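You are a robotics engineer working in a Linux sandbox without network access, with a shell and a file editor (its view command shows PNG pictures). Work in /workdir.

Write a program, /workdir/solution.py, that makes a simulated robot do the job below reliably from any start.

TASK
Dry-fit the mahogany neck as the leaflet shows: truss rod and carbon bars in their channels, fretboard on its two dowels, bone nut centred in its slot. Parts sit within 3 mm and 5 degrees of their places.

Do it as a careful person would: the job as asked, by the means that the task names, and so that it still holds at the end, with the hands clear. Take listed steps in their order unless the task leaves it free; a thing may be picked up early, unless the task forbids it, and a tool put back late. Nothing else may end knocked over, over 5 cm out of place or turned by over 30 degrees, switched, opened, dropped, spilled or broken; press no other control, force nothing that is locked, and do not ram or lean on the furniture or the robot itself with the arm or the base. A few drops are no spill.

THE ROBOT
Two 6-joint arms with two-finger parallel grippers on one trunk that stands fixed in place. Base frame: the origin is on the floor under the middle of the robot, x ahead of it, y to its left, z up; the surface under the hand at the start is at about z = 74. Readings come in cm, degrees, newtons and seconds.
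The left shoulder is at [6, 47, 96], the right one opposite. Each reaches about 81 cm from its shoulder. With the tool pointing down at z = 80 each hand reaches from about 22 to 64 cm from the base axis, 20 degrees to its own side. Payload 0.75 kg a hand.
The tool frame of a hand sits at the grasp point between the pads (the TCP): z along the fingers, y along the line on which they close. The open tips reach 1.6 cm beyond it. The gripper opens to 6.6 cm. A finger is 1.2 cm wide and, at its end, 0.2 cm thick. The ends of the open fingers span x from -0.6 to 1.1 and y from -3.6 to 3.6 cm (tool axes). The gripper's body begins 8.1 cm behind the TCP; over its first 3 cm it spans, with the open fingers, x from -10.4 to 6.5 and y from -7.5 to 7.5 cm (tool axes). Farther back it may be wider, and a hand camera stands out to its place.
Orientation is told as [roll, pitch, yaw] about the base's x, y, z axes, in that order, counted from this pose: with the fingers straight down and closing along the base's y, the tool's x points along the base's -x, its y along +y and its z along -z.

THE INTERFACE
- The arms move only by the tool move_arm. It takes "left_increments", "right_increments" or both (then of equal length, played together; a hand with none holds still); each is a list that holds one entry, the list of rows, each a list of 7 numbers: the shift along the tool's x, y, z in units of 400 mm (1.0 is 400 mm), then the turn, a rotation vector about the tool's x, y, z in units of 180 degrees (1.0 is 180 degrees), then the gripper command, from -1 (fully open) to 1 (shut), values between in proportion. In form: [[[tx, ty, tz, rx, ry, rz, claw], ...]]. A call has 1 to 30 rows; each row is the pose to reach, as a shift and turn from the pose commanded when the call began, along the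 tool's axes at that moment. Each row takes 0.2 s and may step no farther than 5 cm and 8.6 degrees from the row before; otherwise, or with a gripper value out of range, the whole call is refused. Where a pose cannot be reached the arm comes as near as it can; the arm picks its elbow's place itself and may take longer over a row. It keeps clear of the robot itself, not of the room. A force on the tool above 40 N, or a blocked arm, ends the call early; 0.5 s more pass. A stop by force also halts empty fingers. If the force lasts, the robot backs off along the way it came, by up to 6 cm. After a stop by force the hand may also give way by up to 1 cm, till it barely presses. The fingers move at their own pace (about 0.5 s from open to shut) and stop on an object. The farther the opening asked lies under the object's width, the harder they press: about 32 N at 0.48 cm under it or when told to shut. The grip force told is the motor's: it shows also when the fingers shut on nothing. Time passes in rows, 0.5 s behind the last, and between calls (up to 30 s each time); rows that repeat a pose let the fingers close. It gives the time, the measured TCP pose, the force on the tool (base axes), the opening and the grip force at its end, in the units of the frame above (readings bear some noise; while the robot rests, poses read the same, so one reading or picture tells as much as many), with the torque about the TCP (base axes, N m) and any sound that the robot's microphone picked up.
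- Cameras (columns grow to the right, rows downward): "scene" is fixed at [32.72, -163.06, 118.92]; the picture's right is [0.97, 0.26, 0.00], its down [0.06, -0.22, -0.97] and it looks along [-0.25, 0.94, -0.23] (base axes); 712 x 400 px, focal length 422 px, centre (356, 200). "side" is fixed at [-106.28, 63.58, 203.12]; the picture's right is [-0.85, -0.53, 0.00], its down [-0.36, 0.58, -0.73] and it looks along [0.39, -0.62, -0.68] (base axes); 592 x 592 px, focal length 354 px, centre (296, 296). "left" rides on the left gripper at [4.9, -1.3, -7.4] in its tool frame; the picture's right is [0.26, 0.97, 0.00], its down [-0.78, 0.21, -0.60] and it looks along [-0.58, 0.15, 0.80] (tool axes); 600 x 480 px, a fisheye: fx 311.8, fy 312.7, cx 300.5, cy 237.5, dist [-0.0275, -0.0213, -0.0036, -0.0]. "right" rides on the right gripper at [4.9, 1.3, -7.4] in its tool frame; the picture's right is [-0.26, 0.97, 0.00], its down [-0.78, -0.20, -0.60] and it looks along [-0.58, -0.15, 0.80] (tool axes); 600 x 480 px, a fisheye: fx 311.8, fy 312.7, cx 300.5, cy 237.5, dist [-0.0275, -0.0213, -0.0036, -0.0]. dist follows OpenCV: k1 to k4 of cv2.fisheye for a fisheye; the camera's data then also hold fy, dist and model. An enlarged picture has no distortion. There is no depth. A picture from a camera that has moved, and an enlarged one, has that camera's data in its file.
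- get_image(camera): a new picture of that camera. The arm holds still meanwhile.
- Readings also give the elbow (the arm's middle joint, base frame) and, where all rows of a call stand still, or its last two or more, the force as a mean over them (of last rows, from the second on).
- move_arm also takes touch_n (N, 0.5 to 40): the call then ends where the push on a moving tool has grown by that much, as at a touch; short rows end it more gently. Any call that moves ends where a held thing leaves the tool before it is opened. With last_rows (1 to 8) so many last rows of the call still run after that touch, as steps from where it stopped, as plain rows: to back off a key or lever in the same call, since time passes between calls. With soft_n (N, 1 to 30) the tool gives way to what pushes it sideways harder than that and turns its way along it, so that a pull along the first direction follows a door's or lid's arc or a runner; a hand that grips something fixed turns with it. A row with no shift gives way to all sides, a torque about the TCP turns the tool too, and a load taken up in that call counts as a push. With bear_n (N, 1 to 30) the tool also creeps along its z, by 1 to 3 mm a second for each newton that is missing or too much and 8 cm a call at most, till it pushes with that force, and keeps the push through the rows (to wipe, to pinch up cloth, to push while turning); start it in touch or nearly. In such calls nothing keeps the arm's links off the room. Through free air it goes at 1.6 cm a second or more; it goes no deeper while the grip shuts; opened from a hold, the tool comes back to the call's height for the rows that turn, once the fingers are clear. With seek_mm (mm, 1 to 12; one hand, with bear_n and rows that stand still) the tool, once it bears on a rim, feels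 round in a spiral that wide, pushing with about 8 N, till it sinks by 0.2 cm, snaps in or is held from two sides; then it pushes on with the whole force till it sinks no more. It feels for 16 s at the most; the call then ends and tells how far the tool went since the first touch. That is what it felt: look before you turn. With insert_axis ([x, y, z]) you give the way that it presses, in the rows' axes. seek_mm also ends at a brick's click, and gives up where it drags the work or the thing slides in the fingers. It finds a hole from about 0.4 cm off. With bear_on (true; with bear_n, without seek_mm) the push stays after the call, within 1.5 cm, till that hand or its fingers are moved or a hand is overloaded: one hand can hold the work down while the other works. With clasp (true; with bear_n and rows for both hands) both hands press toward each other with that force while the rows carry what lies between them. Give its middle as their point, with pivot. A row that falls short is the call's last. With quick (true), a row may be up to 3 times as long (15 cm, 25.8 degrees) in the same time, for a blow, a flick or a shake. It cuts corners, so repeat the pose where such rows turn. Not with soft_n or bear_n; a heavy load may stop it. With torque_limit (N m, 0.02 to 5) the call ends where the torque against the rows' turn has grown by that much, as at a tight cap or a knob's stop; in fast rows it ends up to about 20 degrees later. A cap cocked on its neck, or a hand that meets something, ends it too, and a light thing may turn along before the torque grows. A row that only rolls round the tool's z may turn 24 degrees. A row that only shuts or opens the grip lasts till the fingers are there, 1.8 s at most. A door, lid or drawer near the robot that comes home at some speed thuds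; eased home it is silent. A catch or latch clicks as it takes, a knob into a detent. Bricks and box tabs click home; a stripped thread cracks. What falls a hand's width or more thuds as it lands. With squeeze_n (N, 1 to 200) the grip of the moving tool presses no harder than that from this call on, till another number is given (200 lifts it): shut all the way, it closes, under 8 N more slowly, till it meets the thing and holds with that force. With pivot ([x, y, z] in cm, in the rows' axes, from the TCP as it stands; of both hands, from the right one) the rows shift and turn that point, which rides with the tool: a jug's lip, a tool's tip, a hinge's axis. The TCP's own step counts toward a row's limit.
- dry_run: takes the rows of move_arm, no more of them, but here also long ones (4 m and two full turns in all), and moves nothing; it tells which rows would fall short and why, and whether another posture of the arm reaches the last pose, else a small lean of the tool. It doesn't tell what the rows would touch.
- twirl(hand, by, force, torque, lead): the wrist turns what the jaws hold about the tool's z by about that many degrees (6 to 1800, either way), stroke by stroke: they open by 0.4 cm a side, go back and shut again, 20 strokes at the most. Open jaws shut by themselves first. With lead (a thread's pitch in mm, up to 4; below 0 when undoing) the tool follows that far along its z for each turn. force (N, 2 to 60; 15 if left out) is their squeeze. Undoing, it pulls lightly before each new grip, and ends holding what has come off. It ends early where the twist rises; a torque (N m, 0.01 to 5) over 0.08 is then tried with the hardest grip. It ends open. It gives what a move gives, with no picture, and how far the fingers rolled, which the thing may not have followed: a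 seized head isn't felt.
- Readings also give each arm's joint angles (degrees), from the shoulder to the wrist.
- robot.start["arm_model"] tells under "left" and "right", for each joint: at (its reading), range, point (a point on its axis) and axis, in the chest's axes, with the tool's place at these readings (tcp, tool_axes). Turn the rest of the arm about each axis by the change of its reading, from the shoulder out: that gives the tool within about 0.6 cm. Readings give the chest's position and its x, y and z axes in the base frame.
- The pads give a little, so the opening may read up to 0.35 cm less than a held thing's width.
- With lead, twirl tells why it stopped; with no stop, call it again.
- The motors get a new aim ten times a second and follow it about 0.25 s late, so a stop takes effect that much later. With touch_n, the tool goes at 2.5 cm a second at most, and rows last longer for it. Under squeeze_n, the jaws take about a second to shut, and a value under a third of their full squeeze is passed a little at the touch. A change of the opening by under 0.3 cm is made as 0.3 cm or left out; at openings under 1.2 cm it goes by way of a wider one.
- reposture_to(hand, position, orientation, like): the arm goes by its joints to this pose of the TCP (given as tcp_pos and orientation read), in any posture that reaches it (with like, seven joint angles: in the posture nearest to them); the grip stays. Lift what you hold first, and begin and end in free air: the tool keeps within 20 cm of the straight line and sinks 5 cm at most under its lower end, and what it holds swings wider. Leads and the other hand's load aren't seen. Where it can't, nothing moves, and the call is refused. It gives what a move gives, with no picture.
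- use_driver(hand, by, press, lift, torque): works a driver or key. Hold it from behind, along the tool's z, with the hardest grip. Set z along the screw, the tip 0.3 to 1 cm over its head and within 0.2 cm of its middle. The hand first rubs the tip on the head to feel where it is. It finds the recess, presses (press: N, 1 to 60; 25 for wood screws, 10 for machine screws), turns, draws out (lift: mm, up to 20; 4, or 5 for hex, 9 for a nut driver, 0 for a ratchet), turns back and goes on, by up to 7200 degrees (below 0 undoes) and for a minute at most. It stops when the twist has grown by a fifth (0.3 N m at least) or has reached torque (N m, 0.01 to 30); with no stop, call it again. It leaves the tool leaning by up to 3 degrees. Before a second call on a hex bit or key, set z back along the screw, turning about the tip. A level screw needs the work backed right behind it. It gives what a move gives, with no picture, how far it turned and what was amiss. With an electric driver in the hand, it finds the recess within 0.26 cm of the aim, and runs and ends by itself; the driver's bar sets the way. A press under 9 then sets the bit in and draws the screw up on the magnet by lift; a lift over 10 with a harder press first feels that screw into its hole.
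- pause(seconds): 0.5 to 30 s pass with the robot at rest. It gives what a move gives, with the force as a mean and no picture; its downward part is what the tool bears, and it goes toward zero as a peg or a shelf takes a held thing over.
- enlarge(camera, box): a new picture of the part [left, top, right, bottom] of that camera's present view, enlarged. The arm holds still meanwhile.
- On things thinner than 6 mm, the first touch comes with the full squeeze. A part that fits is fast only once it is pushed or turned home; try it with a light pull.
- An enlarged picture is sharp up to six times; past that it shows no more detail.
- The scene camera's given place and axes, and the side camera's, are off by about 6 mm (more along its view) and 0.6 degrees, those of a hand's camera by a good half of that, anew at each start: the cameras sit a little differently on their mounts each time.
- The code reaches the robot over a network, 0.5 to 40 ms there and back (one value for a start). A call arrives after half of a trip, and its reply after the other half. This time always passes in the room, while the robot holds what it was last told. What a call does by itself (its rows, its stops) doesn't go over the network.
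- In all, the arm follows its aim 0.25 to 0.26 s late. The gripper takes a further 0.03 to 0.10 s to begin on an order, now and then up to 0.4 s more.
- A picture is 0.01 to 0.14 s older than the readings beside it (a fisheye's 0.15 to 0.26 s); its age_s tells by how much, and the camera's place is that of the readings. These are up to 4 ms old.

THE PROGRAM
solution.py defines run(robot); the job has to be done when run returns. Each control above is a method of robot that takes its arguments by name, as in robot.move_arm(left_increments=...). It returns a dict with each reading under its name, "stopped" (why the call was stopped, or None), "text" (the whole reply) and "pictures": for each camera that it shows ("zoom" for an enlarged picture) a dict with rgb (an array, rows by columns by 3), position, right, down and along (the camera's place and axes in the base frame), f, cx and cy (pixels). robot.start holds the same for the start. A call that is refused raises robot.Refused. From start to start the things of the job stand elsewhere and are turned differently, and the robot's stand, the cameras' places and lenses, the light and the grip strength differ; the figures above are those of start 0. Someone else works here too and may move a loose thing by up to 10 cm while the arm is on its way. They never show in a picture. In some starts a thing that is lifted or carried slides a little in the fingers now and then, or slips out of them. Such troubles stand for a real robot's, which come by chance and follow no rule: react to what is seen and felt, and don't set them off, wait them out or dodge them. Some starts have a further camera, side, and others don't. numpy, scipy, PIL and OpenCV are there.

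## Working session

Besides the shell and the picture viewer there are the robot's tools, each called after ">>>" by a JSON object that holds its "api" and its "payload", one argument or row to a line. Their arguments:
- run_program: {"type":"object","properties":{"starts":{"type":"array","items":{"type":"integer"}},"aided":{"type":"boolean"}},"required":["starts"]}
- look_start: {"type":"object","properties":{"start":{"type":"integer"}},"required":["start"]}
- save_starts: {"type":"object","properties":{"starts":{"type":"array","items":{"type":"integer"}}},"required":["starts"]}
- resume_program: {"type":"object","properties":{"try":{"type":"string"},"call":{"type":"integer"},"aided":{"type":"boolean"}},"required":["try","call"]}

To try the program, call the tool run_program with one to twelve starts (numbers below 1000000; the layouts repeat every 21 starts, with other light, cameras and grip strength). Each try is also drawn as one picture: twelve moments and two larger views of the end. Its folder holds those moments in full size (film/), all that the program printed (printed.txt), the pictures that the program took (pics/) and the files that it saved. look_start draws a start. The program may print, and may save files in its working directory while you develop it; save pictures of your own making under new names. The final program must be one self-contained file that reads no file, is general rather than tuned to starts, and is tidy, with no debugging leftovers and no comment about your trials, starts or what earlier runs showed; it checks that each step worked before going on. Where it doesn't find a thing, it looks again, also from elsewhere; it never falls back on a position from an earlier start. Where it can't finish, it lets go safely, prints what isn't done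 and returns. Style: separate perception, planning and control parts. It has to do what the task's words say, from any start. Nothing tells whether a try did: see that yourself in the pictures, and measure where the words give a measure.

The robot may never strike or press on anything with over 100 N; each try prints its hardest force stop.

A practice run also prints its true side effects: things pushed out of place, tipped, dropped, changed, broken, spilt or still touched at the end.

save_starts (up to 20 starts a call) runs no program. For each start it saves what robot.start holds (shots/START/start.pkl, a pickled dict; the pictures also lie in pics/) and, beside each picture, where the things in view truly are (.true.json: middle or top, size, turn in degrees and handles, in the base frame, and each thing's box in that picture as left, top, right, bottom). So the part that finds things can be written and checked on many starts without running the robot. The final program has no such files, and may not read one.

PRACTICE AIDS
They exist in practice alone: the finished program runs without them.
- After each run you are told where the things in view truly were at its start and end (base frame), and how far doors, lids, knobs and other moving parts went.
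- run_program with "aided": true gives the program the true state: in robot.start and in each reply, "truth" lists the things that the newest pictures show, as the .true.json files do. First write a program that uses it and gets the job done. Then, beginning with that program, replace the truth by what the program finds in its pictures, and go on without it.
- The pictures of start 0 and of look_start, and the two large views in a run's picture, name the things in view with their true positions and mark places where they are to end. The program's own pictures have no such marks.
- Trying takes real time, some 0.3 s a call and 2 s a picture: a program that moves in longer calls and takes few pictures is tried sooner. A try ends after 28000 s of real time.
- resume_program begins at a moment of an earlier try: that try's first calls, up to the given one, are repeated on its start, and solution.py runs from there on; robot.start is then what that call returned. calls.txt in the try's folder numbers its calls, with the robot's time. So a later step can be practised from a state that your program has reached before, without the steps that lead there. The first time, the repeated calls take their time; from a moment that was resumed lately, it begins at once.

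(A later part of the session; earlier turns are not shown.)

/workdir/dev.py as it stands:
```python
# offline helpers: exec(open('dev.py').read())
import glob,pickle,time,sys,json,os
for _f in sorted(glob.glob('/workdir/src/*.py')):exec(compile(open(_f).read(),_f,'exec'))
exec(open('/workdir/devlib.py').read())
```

```bash
cd /workdir; cat mock.py; cat show.py refit.py
```

```text
# offline logic test: python3 mock.py START [exp file]   (ideal arms, truth instead of fits, no contact)
import sys,os,glob,pickle,json,time
ST=int(sys.argv[1]);D=f'/tmp/mock/x_start{ST}';os.makedirs(D,exist_ok=True);os.chdir(D)
for _f in sorted(glob.glob('/workdir/src/*.py')):exec(compile(open(_f).read(),_f,'exec'))
exec(open('/workdir/devlib.py').read())
exec(compile(open('/workdir/hooks.py').read().replace("sys.stdout=open('out.txt','w',buffering=1)","").replace('pickle.dump(','(lambda *a:0)('),'hooks.py','exec'))
for _f in sys.argv[2:]:
    if _f.endswith('.py'):exec(compile(open('/workdir/'+_f).read(),_f,'exec'))
LAY=json.load(open('/workdir/exp/layouts.json'))[str(ST%21)]
NK=pose((*LAY['neck'],74));BACK=inverse(NK)
class Refused(Exception):pass
class Robot:
    Refused=Refused
    def __init__(s):
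        s.start=pickle.load(open(f'/workdir/shots/{ST%21}/start.pkl','rb'));s.calls=0;s.t=0;s.pics=0
        s.H={k:Hand(s,k) for k in('left','right')};s.cmd={k:h.command for k,h in s.H.items()};s.w={k:6.6 for k in s.H};s.held={}
        s.things=[[k,np.array(p)] for k in KINDS for p in LAY[k.name]]
    def tool(s,k):return BACK@s.cmd[k]
    def reply(s):
        r=dict(stopped=None)
        for k,h in s.H.items():
            q=h.linkage.inverse(s.cmd[k]);a=np.zeros(7);a[JOINTS]=q/DEG*h.linkage.signs;c=h.linkage.forward(q)
            r|={k+'_joint angles':a,k+'_tcp_pos':origin(c),k+'_orientation':Rotation.from_matrix(c[:3,:3]@np.diag([-1.,1,-1])).as_euler('xyz',degrees=True),k+'_grip_width':s.w[k],k+'_grasp_force':30.*(k in s.held),k+'_ft_force':[0,0,0]}
            if norm(origin(c)-origin(s.cmd[k]))>.3:r['out of reach']=1
        return r
    def move_arm(s,**kw):
        s.calls+=1
        for k in s.H:
            if k+'_increments' not in kw:continue
            rows=np.array(kw[k+'_increments'][0]);s.t+=len(rows)*.2+.5;r=rows[-1];assert len(rows)<=30
            s.cmd[k]=s.cmd[k]@pose(r[:3]*40,turn(1.,r[3:6]*np.pi));w=3.3*(1-r[6]);T=s.tool(k)
            if k in s.held:
                th,hold,wd=s.held[k];th[1]=T@hold
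                if w>wd:
                    del s.held[k]
                    for g in th[0].goals:
                        if norm(origin(g)-origin(th[1]))<1.5:th[1]=min((g@y for y in th[0].symmetries),key=lambda p:norm(twist_between(p,th[1],origin(p))))
            elif w<s.w[k]:
                for th in s.things:
                    pts=carry(inverse(th[1])@T,[(x,y,z) for x in np.linspace(*TIP_X,5) for y in np.arange(-3.3,3.3,.05) for z in(1.55,1.3)])
                    ins=th[0].shape.solids[0].distance(pts)<0
                    if ins.any():
                        y=carry(inverse(T)@th[1],pts[ins])[:,1];wd=np.ptp(y)+.05
                        if wd>w and abs(y).max()<s.w[k]/2+.05:
                            th[1]=shifted(th[1],-T[:3,1]*(y.max()+y.min())/2);s.held[k]=th,inverse(T)@th[1],wd-.1
            s.w[k]=s.held[k][2] if k in s.held else w
        return s.reply()
    def reposture_to(s,hand,position,orientation,**kw):
        s.cmd[hand]=pose(position,Rotation.from_euler('xyz',orientation,degrees=True).as_matrix()@np.diag([-1.,1,-1]));return s.reply()
    def pic(s,k,zoom):
        s.pics+=1;c=s.cmd[k]@s.H[k].told_mount;p=dict(s.start['pictures'][k],position=origin(c),right=c[:3,0],down=c[:3,1],along=c[:3,2]);return p
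    def get_image(s,camera):return dict(pictures={camera:s.pic(camera,0)})
    def enlarge(s,camera,box):return dict(pictures=dict(zoom=s.pic(camera,1)))
Hand.PLAY=Hand.PLAY*0
R=Robot()
def fit_shape(views,shape,guess,doubt,reaches,pivot=None):
    if shape is NECK:return Fit(pose(),np.eye(6)*1e5,1,500,1,50)
    c=[p@y for k,p in R.things if k.shape is shape for y in k.symmetries]
    p=min(c,key=lambda p:norm(twist_between(guess,p,origin(guess))*[1,1,1,3,3,3]));ok=float(norm(origin(p)-origin(guess))<2.5)
    return Fit(p if ok else guess,np.eye(6)*1e4,ok,300,ok,20)
def search_neck(view,guess,*a):return guess
def _stock(self,*a,**k):
    for h in self.hands:
        if not h.calibration.tools:
            h.bias*=0;h.calibration=Calibration(h.linkage,BACK);h.calibration.learn(h.q,BACK@h.linkage.forward(h.q),np.eye(6)*1e-6);self.park(h)
    self.leaflet=leaflet_solid(np.array(LAY['leaflet']))
    self.stands={BLOCK:np.array(LAY['block']),ROD_REST:np.array(LAY['rod rest']),BOARD_REST:np.array(LAY['board rest'])}
    for k in KINDS:
        free=[p for kk,p in R.things if kk is k and not any(q.goal is not None and norm(origin(q.goal)-origin(p))<.5 for q in self.parts)]
        for part,p in zip([q for q in self.parts if q.kind is k and q.goal is None],free):part.place=p
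Workshop.take_stock=_stock
if 'quiet' in sys.argv:
    _n0=_note
    def _note(self,kind,*a):
        if kind not in('look','land','measure','offsets','sunk','gripped','found'):_n0(self,kind,*a)
    Workshop.note=_note;Hand.note=_note
run(R)
print('MOCK',ST,'calls',R.calls,'pics',R.pics,'t %.0f'%R.t,'seated',[int(any(norm(origin(g)-origin(p))<.01 for g in k.goals)) for k,p in R.things])
# show.py run n [n...] [size=..] [cols=..] [neck]
exec(open('/workdir/dev.py').read())
A=sys.argv[2:];kw=dict(a.split('=') for a in A if '=' in a);ims=[]
for n in [int(a) for a in A if a.isdigit()]:
    V,p,k,S=load_dbg(sys.argv[1],n)
    for i,v in enumerate(V):
        if 'only' in kw and str(i) not in kw['only'].split(','):continue
        if 'zoom' in A and v.picture.get('model')=='fisheye':continue
        ims.append(label(canvas(v) if 'raw' in A else draw(v,NECK,np.eye(4)) if 'neck' in A else draw(v,k.shape,p),f'{n}.{i}'))
sheet(ims,int(kw.get('cols',4)),int(kw.get('size',400)))
# refit.py run n... : fit from the guess, draw
exec(open('/workdir/dev.py').read())
A=sys.argv[2:];kw=dict(a.split('=') for a in A if '=' in a);ims=[]
for n in [int(a) for a in A if a.isdigit()]:
    V,p,k,S=load_dbg(sys.argv[1],n)
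    f=fit_shape(V,k.shape,S['guess'],spread((.1,.3,.3),(3,1.5,1)),narrowing(.5))
    print(n,'sup %.2f/%d x %.2f/%d'%(f.support,f.count,f.cross_support,f.cross_count),tw(twist_between(S['guess'],f.place,origin(f.place))),carry(f.place,k.marks).ravel())
    for i,v in enumerate(V):
        if 'only' in kw and str(i) not in kw['only'].split(','):continue
        if 'zoom' in A and v.picture.get('model')=='fisheye':continue
        ims.append(label(draw(v,k.shape,f.place),f'{n}.{i}'))
sheet(ims,int(kw.get('cols',4)),int(kw.get('size',400)))
```

View /workdir/start0/pics/000_left.png

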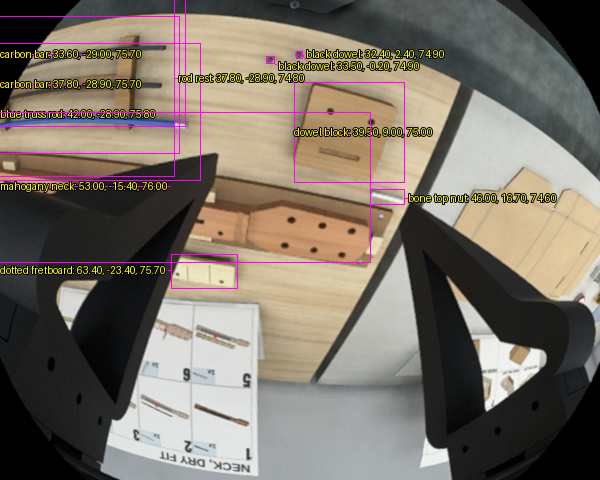

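```bash
cd /workdir; cat dev.py devlib.py; cat runs/020_start21/out.txt | sed -n '/plan/,$p' | cut -c1-170 | head -60; ls runs/020_start21; head -c 1500 runs/020_start21/calls.txt
```

```text
# offline helpers: exec(open('dev.py').read())
import glob,pickle,time,sys,json,os
for _f in sorted(glob.glob('/workdir/src/*.py')):exec(compile(open(_f).read(),_f,'exec'))
exec(open('/workdir/devlib.py').read())
np.set_printoptions(precision=3,suppress=True,linewidth=190)
def dot_at(im,u,col,r=1.2):
    if np.all(abs(u)<5000):cv2.circle(im,tuple(int(v) for v in np.round(u*16)),int(r*16),col,-1,cv2.LINE_AA,4)
def canvas(view):return np.ascontiguousarray(view.picture['rgb'][...,::-1]).copy()
def draw(view,shape,place,im=None,reach=.06):
    im=canvas(view) if im is None else im
    m=match_edges(view,shape,place,reach)
    if not len(m.points):return im
    ok=m.found&(abs(m.misses(place))<3*np.hypot(.4*m.pixel,.012))
    for u,k in zip(view.pixels(carry(place,m.points)),ok):dot_at(im,u,(0,255,0) if k else(255,0,255),1.3)
    return im
def wire(view,solids,im=None,col=(0,255,255)):
    im=canvas(view) if im is None else im
    for s in solids:
        for u in view.pixels(s.wires(.15)):dot_at(im,u,col,.7)
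    return im
def sheet(ims,cols=4,size=400,out='/workdir/v/a.png'):
    o=[]
    for i in ims:
        s=size/max(i.shape[:2]);i=cv2.resize(i,None,fx=s,fy=s,interpolation=cv2.INTER_AREA if s<1 else cv2.INTER_CUBIC);o.append(i)
    h=max(i.shape[0] for i in o);w=max(i.shape[1] for i in o)
    o=[cv2.copyMakeBorder(i,0,h-i.shape[0],0,w-i.shape[1],0) for i in o]
    while len(o)%cols:o.append(o[0]*0)
    cv2.imwrite(out,np.vstack([np.hstack(o[k:k+cols]) for k in range(0,len(o),cols)]))
def label(im,t):
    cv2.putText(im,t,(4,22),0,.7,(0,0,0),4);cv2.putText(im,t,(4,22),0,.7,(0,255,255),1);return im
def tw(t):return np.r_[t[:3],t[3:]/DEG]
def load_survey(d):
    S=pickle.load(open(glob.glob(f'/workdir/runs/{d}*/survey.pkl')[0],'rb'));V=[]
    for e in S['views']:
        v=View(e['picture']);vars(v).update(e);v.fingers=[Solid(c) for c in e['fingers']];V.append(v)
    return S,V
def part_ortho(V,place,xs,ys,z,cell,maxres=.06):
    import warnings;warnings.simplefilter('ignore')
    G0=plane_grid(xs,ys,z,cell);GG=carry(place,G0.reshape(-1,3)).reshape(G0.shape);out=[];FF=[finger_free(v) for v in V]
    for k in range(0,GG.shape[1],200):
        G=GG[:,k:k+200];st=[np.full(G.shape,np.nan,np.float32)]
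        C=G[::5,::5]
        for v,ff in zip(V,FF):
            res=norm(C-v.eye)/v.focal/(unit(v.eye-C)@place[:3,2])
            if not((res<maxres)&(res>0)).any():continue
            ok=v.shows(C.reshape(-1,3)).reshape(C.shape[:2])&(res<maxres)&(res>0)
            if not ok.any():continue
            px=v.pixels(G).astype(np.float32)
            ok=np.kron(ok,np.ones((5,5),bool))[:G.shape[0],:G.shape[1]]&(cv2.remap(ff,px,None,cv2.INTER_NEAREST)>0)
            c=v.colours(px,.3);c[~ok]=np.nan;st.append(c)
        out.append(np.nanmedian(np.array(st),0))
    return np.nan_to_num(np.hstack(out)).clip(0,255).astype(np.uint8)[...,::-1].copy()
def ticks(im,xs,ys,cell):
    for y in range(int(np.ceil(ys[0])),int(ys[1])+1):
        c=int(round((y-ys[0])/cell));cv2.line(im,(c,0),(c,7),(255,255,0));cv2.putText(im,str(y),(c+2,16),0,.35,(255,0,0),1)
    for x in range(int(np.ceil(xs[0])),int(xs[1])+1):
        c=int(round((x-xs[0])/cell));cv2.line(im,(0,c),(7,c),(255,255,0));cv2.putText(im,str(x),(8,c+3),0,.35,(255,0,0),1)
    return im
def _solid(c,p):
    s=object.__new__(Solid);s.corners,s.planes=c,p;return s
def load_dbg(d,n):
    S=pickle.load(open(glob.glob(f'/workdir/runs/{d}*/dbg/{n:03d}.pkl')[0],'rb'));V=[]
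    for e in S['views']:
        v=View(e['picture']);vars(v).update(e);v.fingers=[Solid(c) for c in e['fingers']];v.screens=[_solid(*s) for s in e['screens']];V.append(v)
    return V,S['place'],[k for k in KINDS if k.name==S['kind']][0],S
[ 44  247s] plan carbon bar right cost 0.53 tip [ 0.    0.   -0.04] z [ 0.  0. -1.] y [-1.  0.  0.] w 0.50 q [ 32.  21. 125.   3.  34. -58.] [ 25.  48.  67.   2.  64. -65
[ 45  253s]   look right n4 sup 1.00/51 x 0.00/0 d [ 0.08  0.04 -0.    0.12 -0.27 -0.01] [0.17] eye [-20. -18.  13.]
[ 46  257s]   look left n3 sup 0.87/283 x 1.00/13 d [ 0.05  0.04 -0.04  0.13 -0.06  0.06] [0.2] eye [-22.  14.  24.]
[ 47  261s]   look left n3 sup 0.67/239 x 0.90/10 d [-0.07  0.06  0.   -0.08  0.05  0.04] [0.2] eye [-45.   5.  18.]
[ 48  262s] measure carbon bar sup 0.99/994 x 1.00/8 (-19.44 -13.63 1.81) y1.1 p0.0 r0.0 d [-0.04  0.01  0.15 -0.06 -0.02  0.11]
      land 6/5 20/11 5/2      land 3/-3
[ 49  267s] gripped 0.40 28N
[ 50  271s]   look right n2 sup 0.93/397 x 1.00/5 d [-0.12  0.03 -0.3  -0.1   0.1   0.08] [0.15] eye [ -0. -13.  14.]
[ 51  277s]   look left n3 sup 0.90/950 x 1.00/51 d [-0.01  0.11 -0.07 -0.22  0.07 -0.06] [0.17] eye [-12.  18.  16.]
[ 52  286s]   look left n2 sup 0.87/685 x 0.98/61 d [-0.    0.02 -0.01 -0.15 -0.14  0.06] [0.17] eye [ 4. 20. 20.]
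[ 53  286s] measure carbon bar sup 0.93/425 x 0.64/33 (0.84 -9.15 4.91) y-0.2 p-3.4 r2.0 d [ 0.15 -0.07  0.15 -0.32  0.73 -0.49]
      land 20/-30 59/-172 16/33 11/38
[ 54  294s]   look right n2 sup 0.97/395 x 1.00/3 d [ 0.02  0.06  0.11  0.21 -0.06  0.  ] [0.15] eye [ -0. -13.  13.]
[ 55  298s]   look left n2 sup 0.88/691 x 1.00/61 d [-0.03  0.04  0.02 -0.07 -0.08  0.03] [0.17] eye [ 5. 20. 20.]
[ 56  309s]   look left n3 sup 0.91/932 x 1.00/51 d [ 0.01  0.01 -0.03 -0.08 -0.08 -0.04] [0.16] eye [-11.  18.  16.]
[ 57  327s] measure carbon bar sup 0.78/341 x 0.79/14 (1.22 -9.15 3.79) y0.2 p-2.1 r-1.9 d [ 0.06 -0.33 -0.57 -0.46 -0.24 -0.06]
      land 32/66 18/10 14/3 6/6 2/14
[ 57  342s] TRIAL 0 0 0 hover readings [[0.02, -0.3, 0.1], [-0.01, -0.27, 1.58]] tip [ 1.03 -8.44  4.84]
[ 57  344s] sunk readings [[0.03, -0.26, -0.51], [0.02, -0.23, 0.95]] tip [ 1.05 -8.4   4.22]
[ 58  345s]   look right n2 sup 0.94/384 x 1.00/3 d [-0.    0.06  0.07  0.1  -0.09 -0.01] [0.15] eye [ -0. -12.  13.]
[ 59  354s]   look left n3 sup 0.85/746 x 1.00/71 d [-0.06  0.06 -0.07 -0.17 -0.28 -0.03] [0.16] eye [-0. 21. 19.]
[ 60  367s]   look left n2 sup 0.77/491 x 0.90/59 d [ 0.05  0.04 -0.03 -0.03  0.08 -0.05] [0.17] eye [-19.   5.  20.]
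[ 61  367s] measure carbon bar sup 0.80/327 x 0.65/17 (1.10 -8.54 3.64) y-0.1 p-1.5 r-0.5 d [-0.07  0.26  0.02  0.83  1.32 -0.15]
[ 61  367s] RESULT readings [[-0.01, 0.02, -0.23], [-0.09, 0.03, 0.72]] tip [ 1.05 -8.41  4.19]
      land 10/-31 71/-52 10/19
[ 62  374s]   look right n2 sup 0.95/378 x 1.00/5 d [ 0.    0.04  0.03  0.12 -0.01  0.  ] [0.15] eye [ -0. -13.  14.]
[ 63  381s]   look left n3 sup 0.93/931 x 1.00/53 d [ 0.01  0.   -0.02 -0.04 -0.05 -0.  ] [0.15] eye [-11.  18.  16.]
[ 64  391s]   look left n2 sup 0.85/687 x 1.00/62 d [-0.02  0.   -0.01 -0.04 -0.05  0.02] [0.16] eye [ 5. 20. 20.]
[ 65  391s] measure carbon bar sup 0.76/412 x 0.78/32 (1.30 -9.05 4.28) y0.1 p-1.9 r-1.5 d [ 0.14 -0.31 -0.14  0.23 -0.64 -0.07]
      land 22/25 6/29 14/32 14/24 12/19 8/12 8/15 8/11 14/8 12/5 5/-5 5/4
[ 65  408s] TRIAL 1 0.25 -1 hover readings [[0.23, -0.33, 0.16], [0.3, -0.29, 1.68]] tip [ 1.21 -8.42  5.  ]
[ 65  409s] down readings [[0.23, -0.29, -0.19], [0.31, -0.26, 1.32]] tip [ 1.21 -8.39  4.64]
[ 65  411s] swept readings [[-0.77, -0.5, -1.33], [-0.7, -0.46, 0.41]] tip [ 0.21 -8.58  3.61]
[ 65  412s] sunk readings [[-0.5, -0.36, -1.19], [-0.5, -0.32, 0.56]] tip [ 0.45 -8.44  3.76]
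[ 66  414s]   look right n2 sup 0.88/438 x 0.91/11 d [ 0.02  0.08  0.04  0.06 -0.11 -0.07] [0.15] eye [ -1. -12.  13.]
[ 67  424s]   look left n3 sup 0.81/847 x 1.00/74 d [ 0.01 -0.01  0.01 -0.01  0.01  0.04] [0.16] eye [-1. 21. 18.]
[ 68  431s]   look left n3 sup 0.84/910 x 0.88/84 d [ 0.01  0.11 -0.01 -0.12 -0.01 -0.1 ] [0.17] eye [-31.  16.  19.]
[ 69  431s] measure carbon bar sup 0.81/402 x 0.88/24 (0.54 -8.31 3.38) y0.7 p-0.4 r-0.9 d [-0.11  0.58  0.29  2.42  0.12  0.72]
[ 69  431s] RESULT readings [[-0.83, 0.26, -0.14], [-0.39, 0.26, 0.09]] tip [ 0.45 -8.46  3.75]
      land 11/-28 56/-35 18/-20 26/17 28/32
[ 70  441s]   look right n2 sup 0.90/374 x 1.00/1 d [-0.03  0.08 -0.    0.06 -0.08  0.03] [0.15] eye [ -0. -12.  14.]
[ 71  445s]   look left n3 sup 0.94/952 x 0.92/72 d [-0.03  0.    0.04 -0.02  0.03  0.02] [0.16] eye [-22.  14.  16.]
[ 72  452s]   look left n3 sup 0.88/766 x 1.00/64 d [-0.    0.02 -0.02 -0.01 -0.11  0.03] [0.16] eye [-0. 21. 20.]
[ 73  465s] measure carbon bar sup 0.76/469 x 0.61/36 (0.94 -9.03 4.40) y-0.2 p-1.6 r-0.4 d [-0.1  -0.2   0.08  0.44  0.32  0.31]
      land 20/-36 11/27 11/32 2/23
[ 73  476s] TRIAL 2 -0.25 1 hover readings [[-0.23, -0.28, 0.2], [-0.25, -0.26, 1.49]] tip [ 0.92 -8.77  4.53]
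[ 73  477s] down readings [[-0.21, -0.23, -0.14], [-0.25, -0.21, 1.13]] tip [ 0.93 -8.72  4.19]
[ 73  480s] swept readings [[0.06, -0.18, -1.14], [0.07, -0.14, 0.48]] tip [ 1.23 -8.66  3.36]
[ 73  482s] sunk readings [[0.01, -0.13, -1.11], [0.13, -0.1, 0.29]] tip [ 1.23 -8.61  3.28]
[ 74  483s]   look right n2 sup 0.90/419 x 0.00/1 d [0.04 0.05 0.06 0.07 0.21 0.01] [0.15] eye [ -0. -12.  13.]
[ 75  487s]   look left n3 sup 0.91/741 x 0.99/71 d [ 0.05 -0.   -0.03 -0.05  0.07 -0.03] [0.16] eye [-0. 21. 18.]
[ 76  494s]   look left n3 sup 0.86/998 x 0.86/73 d [ 0.    0.04  0.03 -0.01  0.    0.  ] [0.16] eye [-19.  13.  19.]
[ 77  495s] measure carbon bar sup 0.97/238 x 1.00/15 (1.24 -8.71 3.02) y-0.1 p-0.9 r-0.4 d [ 0.02 -0.05  0.03  1.35 -0.08 -0.3 ]
[ 77  495s] RESULT readings [[0.13, -0.15, -0.66], [0.06, -0.15, -0.11]] tip [ 1.22 -8.61  3.26]
      land 9/-30 43/-87 5/20
[ 78  502s]   look right n2 sup 0.95/382 x 1.00/1 d [-0.04  0.06  0.01  0.07 -0.34 -0.01] [0.15] eye [ -0. -12.  14.]
[ 79  506s]   look left n3 sup 0.92/963 x 0.86/72 d [ 0.02  0.02  0.01  0.02  0.08 -0.07] [0.15] eye [-22.  14.  16.]
[ 80  513s]   look left n3 sup 0.89/731 x 0.95/61 d [-0.1   0.02 -0.04 -0.03 -0.27 -0.05] [0.16] eye [-0. 21. 20.]
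[ 81  530s] measure carbon bar sup 0.71/482 x 0.56/36 (1.03 -8.72 4.43) y0.3 p-2.0 r-0.6 d [-0.13  0.15  0.03  0.09  0.26  0.16]
      land 19/-25 15/17 9/21 7/18 15/27 10/15 6/-11 11/19
calls.txt
dbg
film
film.png
out.txt
pics
printed.txt
solution.py
1 5.4 s move_arm
2 7.1 s move_arm
3 8.0 s move_arm
4 8.1 s get_image
5 8.1 s enlarge
6 8.1 s enlarge
7 8.3 s get_image
8 14.1 s move_arm
9 15.1 s move_arm
10 15.1 s get_image
11 16.3 s enlarge
12 16.3 s enlarge
13 18.1 s move_arm
14 19.0 s move_arm
15 19.0 s get_image
16 19.1 s enlarge
17 19.1 s enlarge
18 22.5 s move_arm
19 23.4 s move_arm
20 23.4 s get_image
21 23.4 s enlarge
22 23.5 s enlarge
23 26.7 s move_arm
24 27.6 s move_arm
25 27.6 s get_image
26 27.6 s enlarge
27 27.7 s enlarge
28 31.8 s move_arm
29 32.7 s move_arm
30 32.8 s get_image
31 32.8 s enlarge
32 32.8 s enlarge
33 36.2 s move_arm
34 37.1 s move_arm
35 37.1 s get_image
36 37.2 s enlarge
37 37.2 s enlarge
38 44.1 s move_arm
39 45.8 s move_arm
40 46.8 s move_arm
41 46.8 s get_image
42 46.8 s enlarge
43 46.9 s enlarge
44 53.6 s move_arm
45 55.6 s move_arm
46 56.5 s move_arm
47 56.5 s get_image
48 56.5 s enlarge
49 56.6 s enlarge
50 59.1 s move_arm
51 60.0 s move_arm
52 60.1 s get_image
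53 60.1 s enlarge
54 60.2 s enlarge
55 64.7 s move_arm
56 69.2 s move_arm
57 70.2 s move_arm
58 70.2 s get_image
59 70.2 s enlarge
60 70.3 s enlarge
61 70.4 s get_image
62 75.4 s move_arm
63 76.4 s move_arm
64 76.4 s get_image
65 77.5 s enlarge
66 77.5 s enlarge
67 79.3 s move_arm
68 80.2 s move_arm
69 80.2 s get_image
70 80.3 s enlarge
71 80.3 s enlarge
72 87.5 s move_arm
73 89.6 s move_arm
74 90.6 s move_arm
75 90.6 s get_image
76 90.6 s enlarge
77 90.7 s enlarge
78 96.0 s move_arm
79 96.9 s move_arm
80 96.9 s get_image
81 97.0
```

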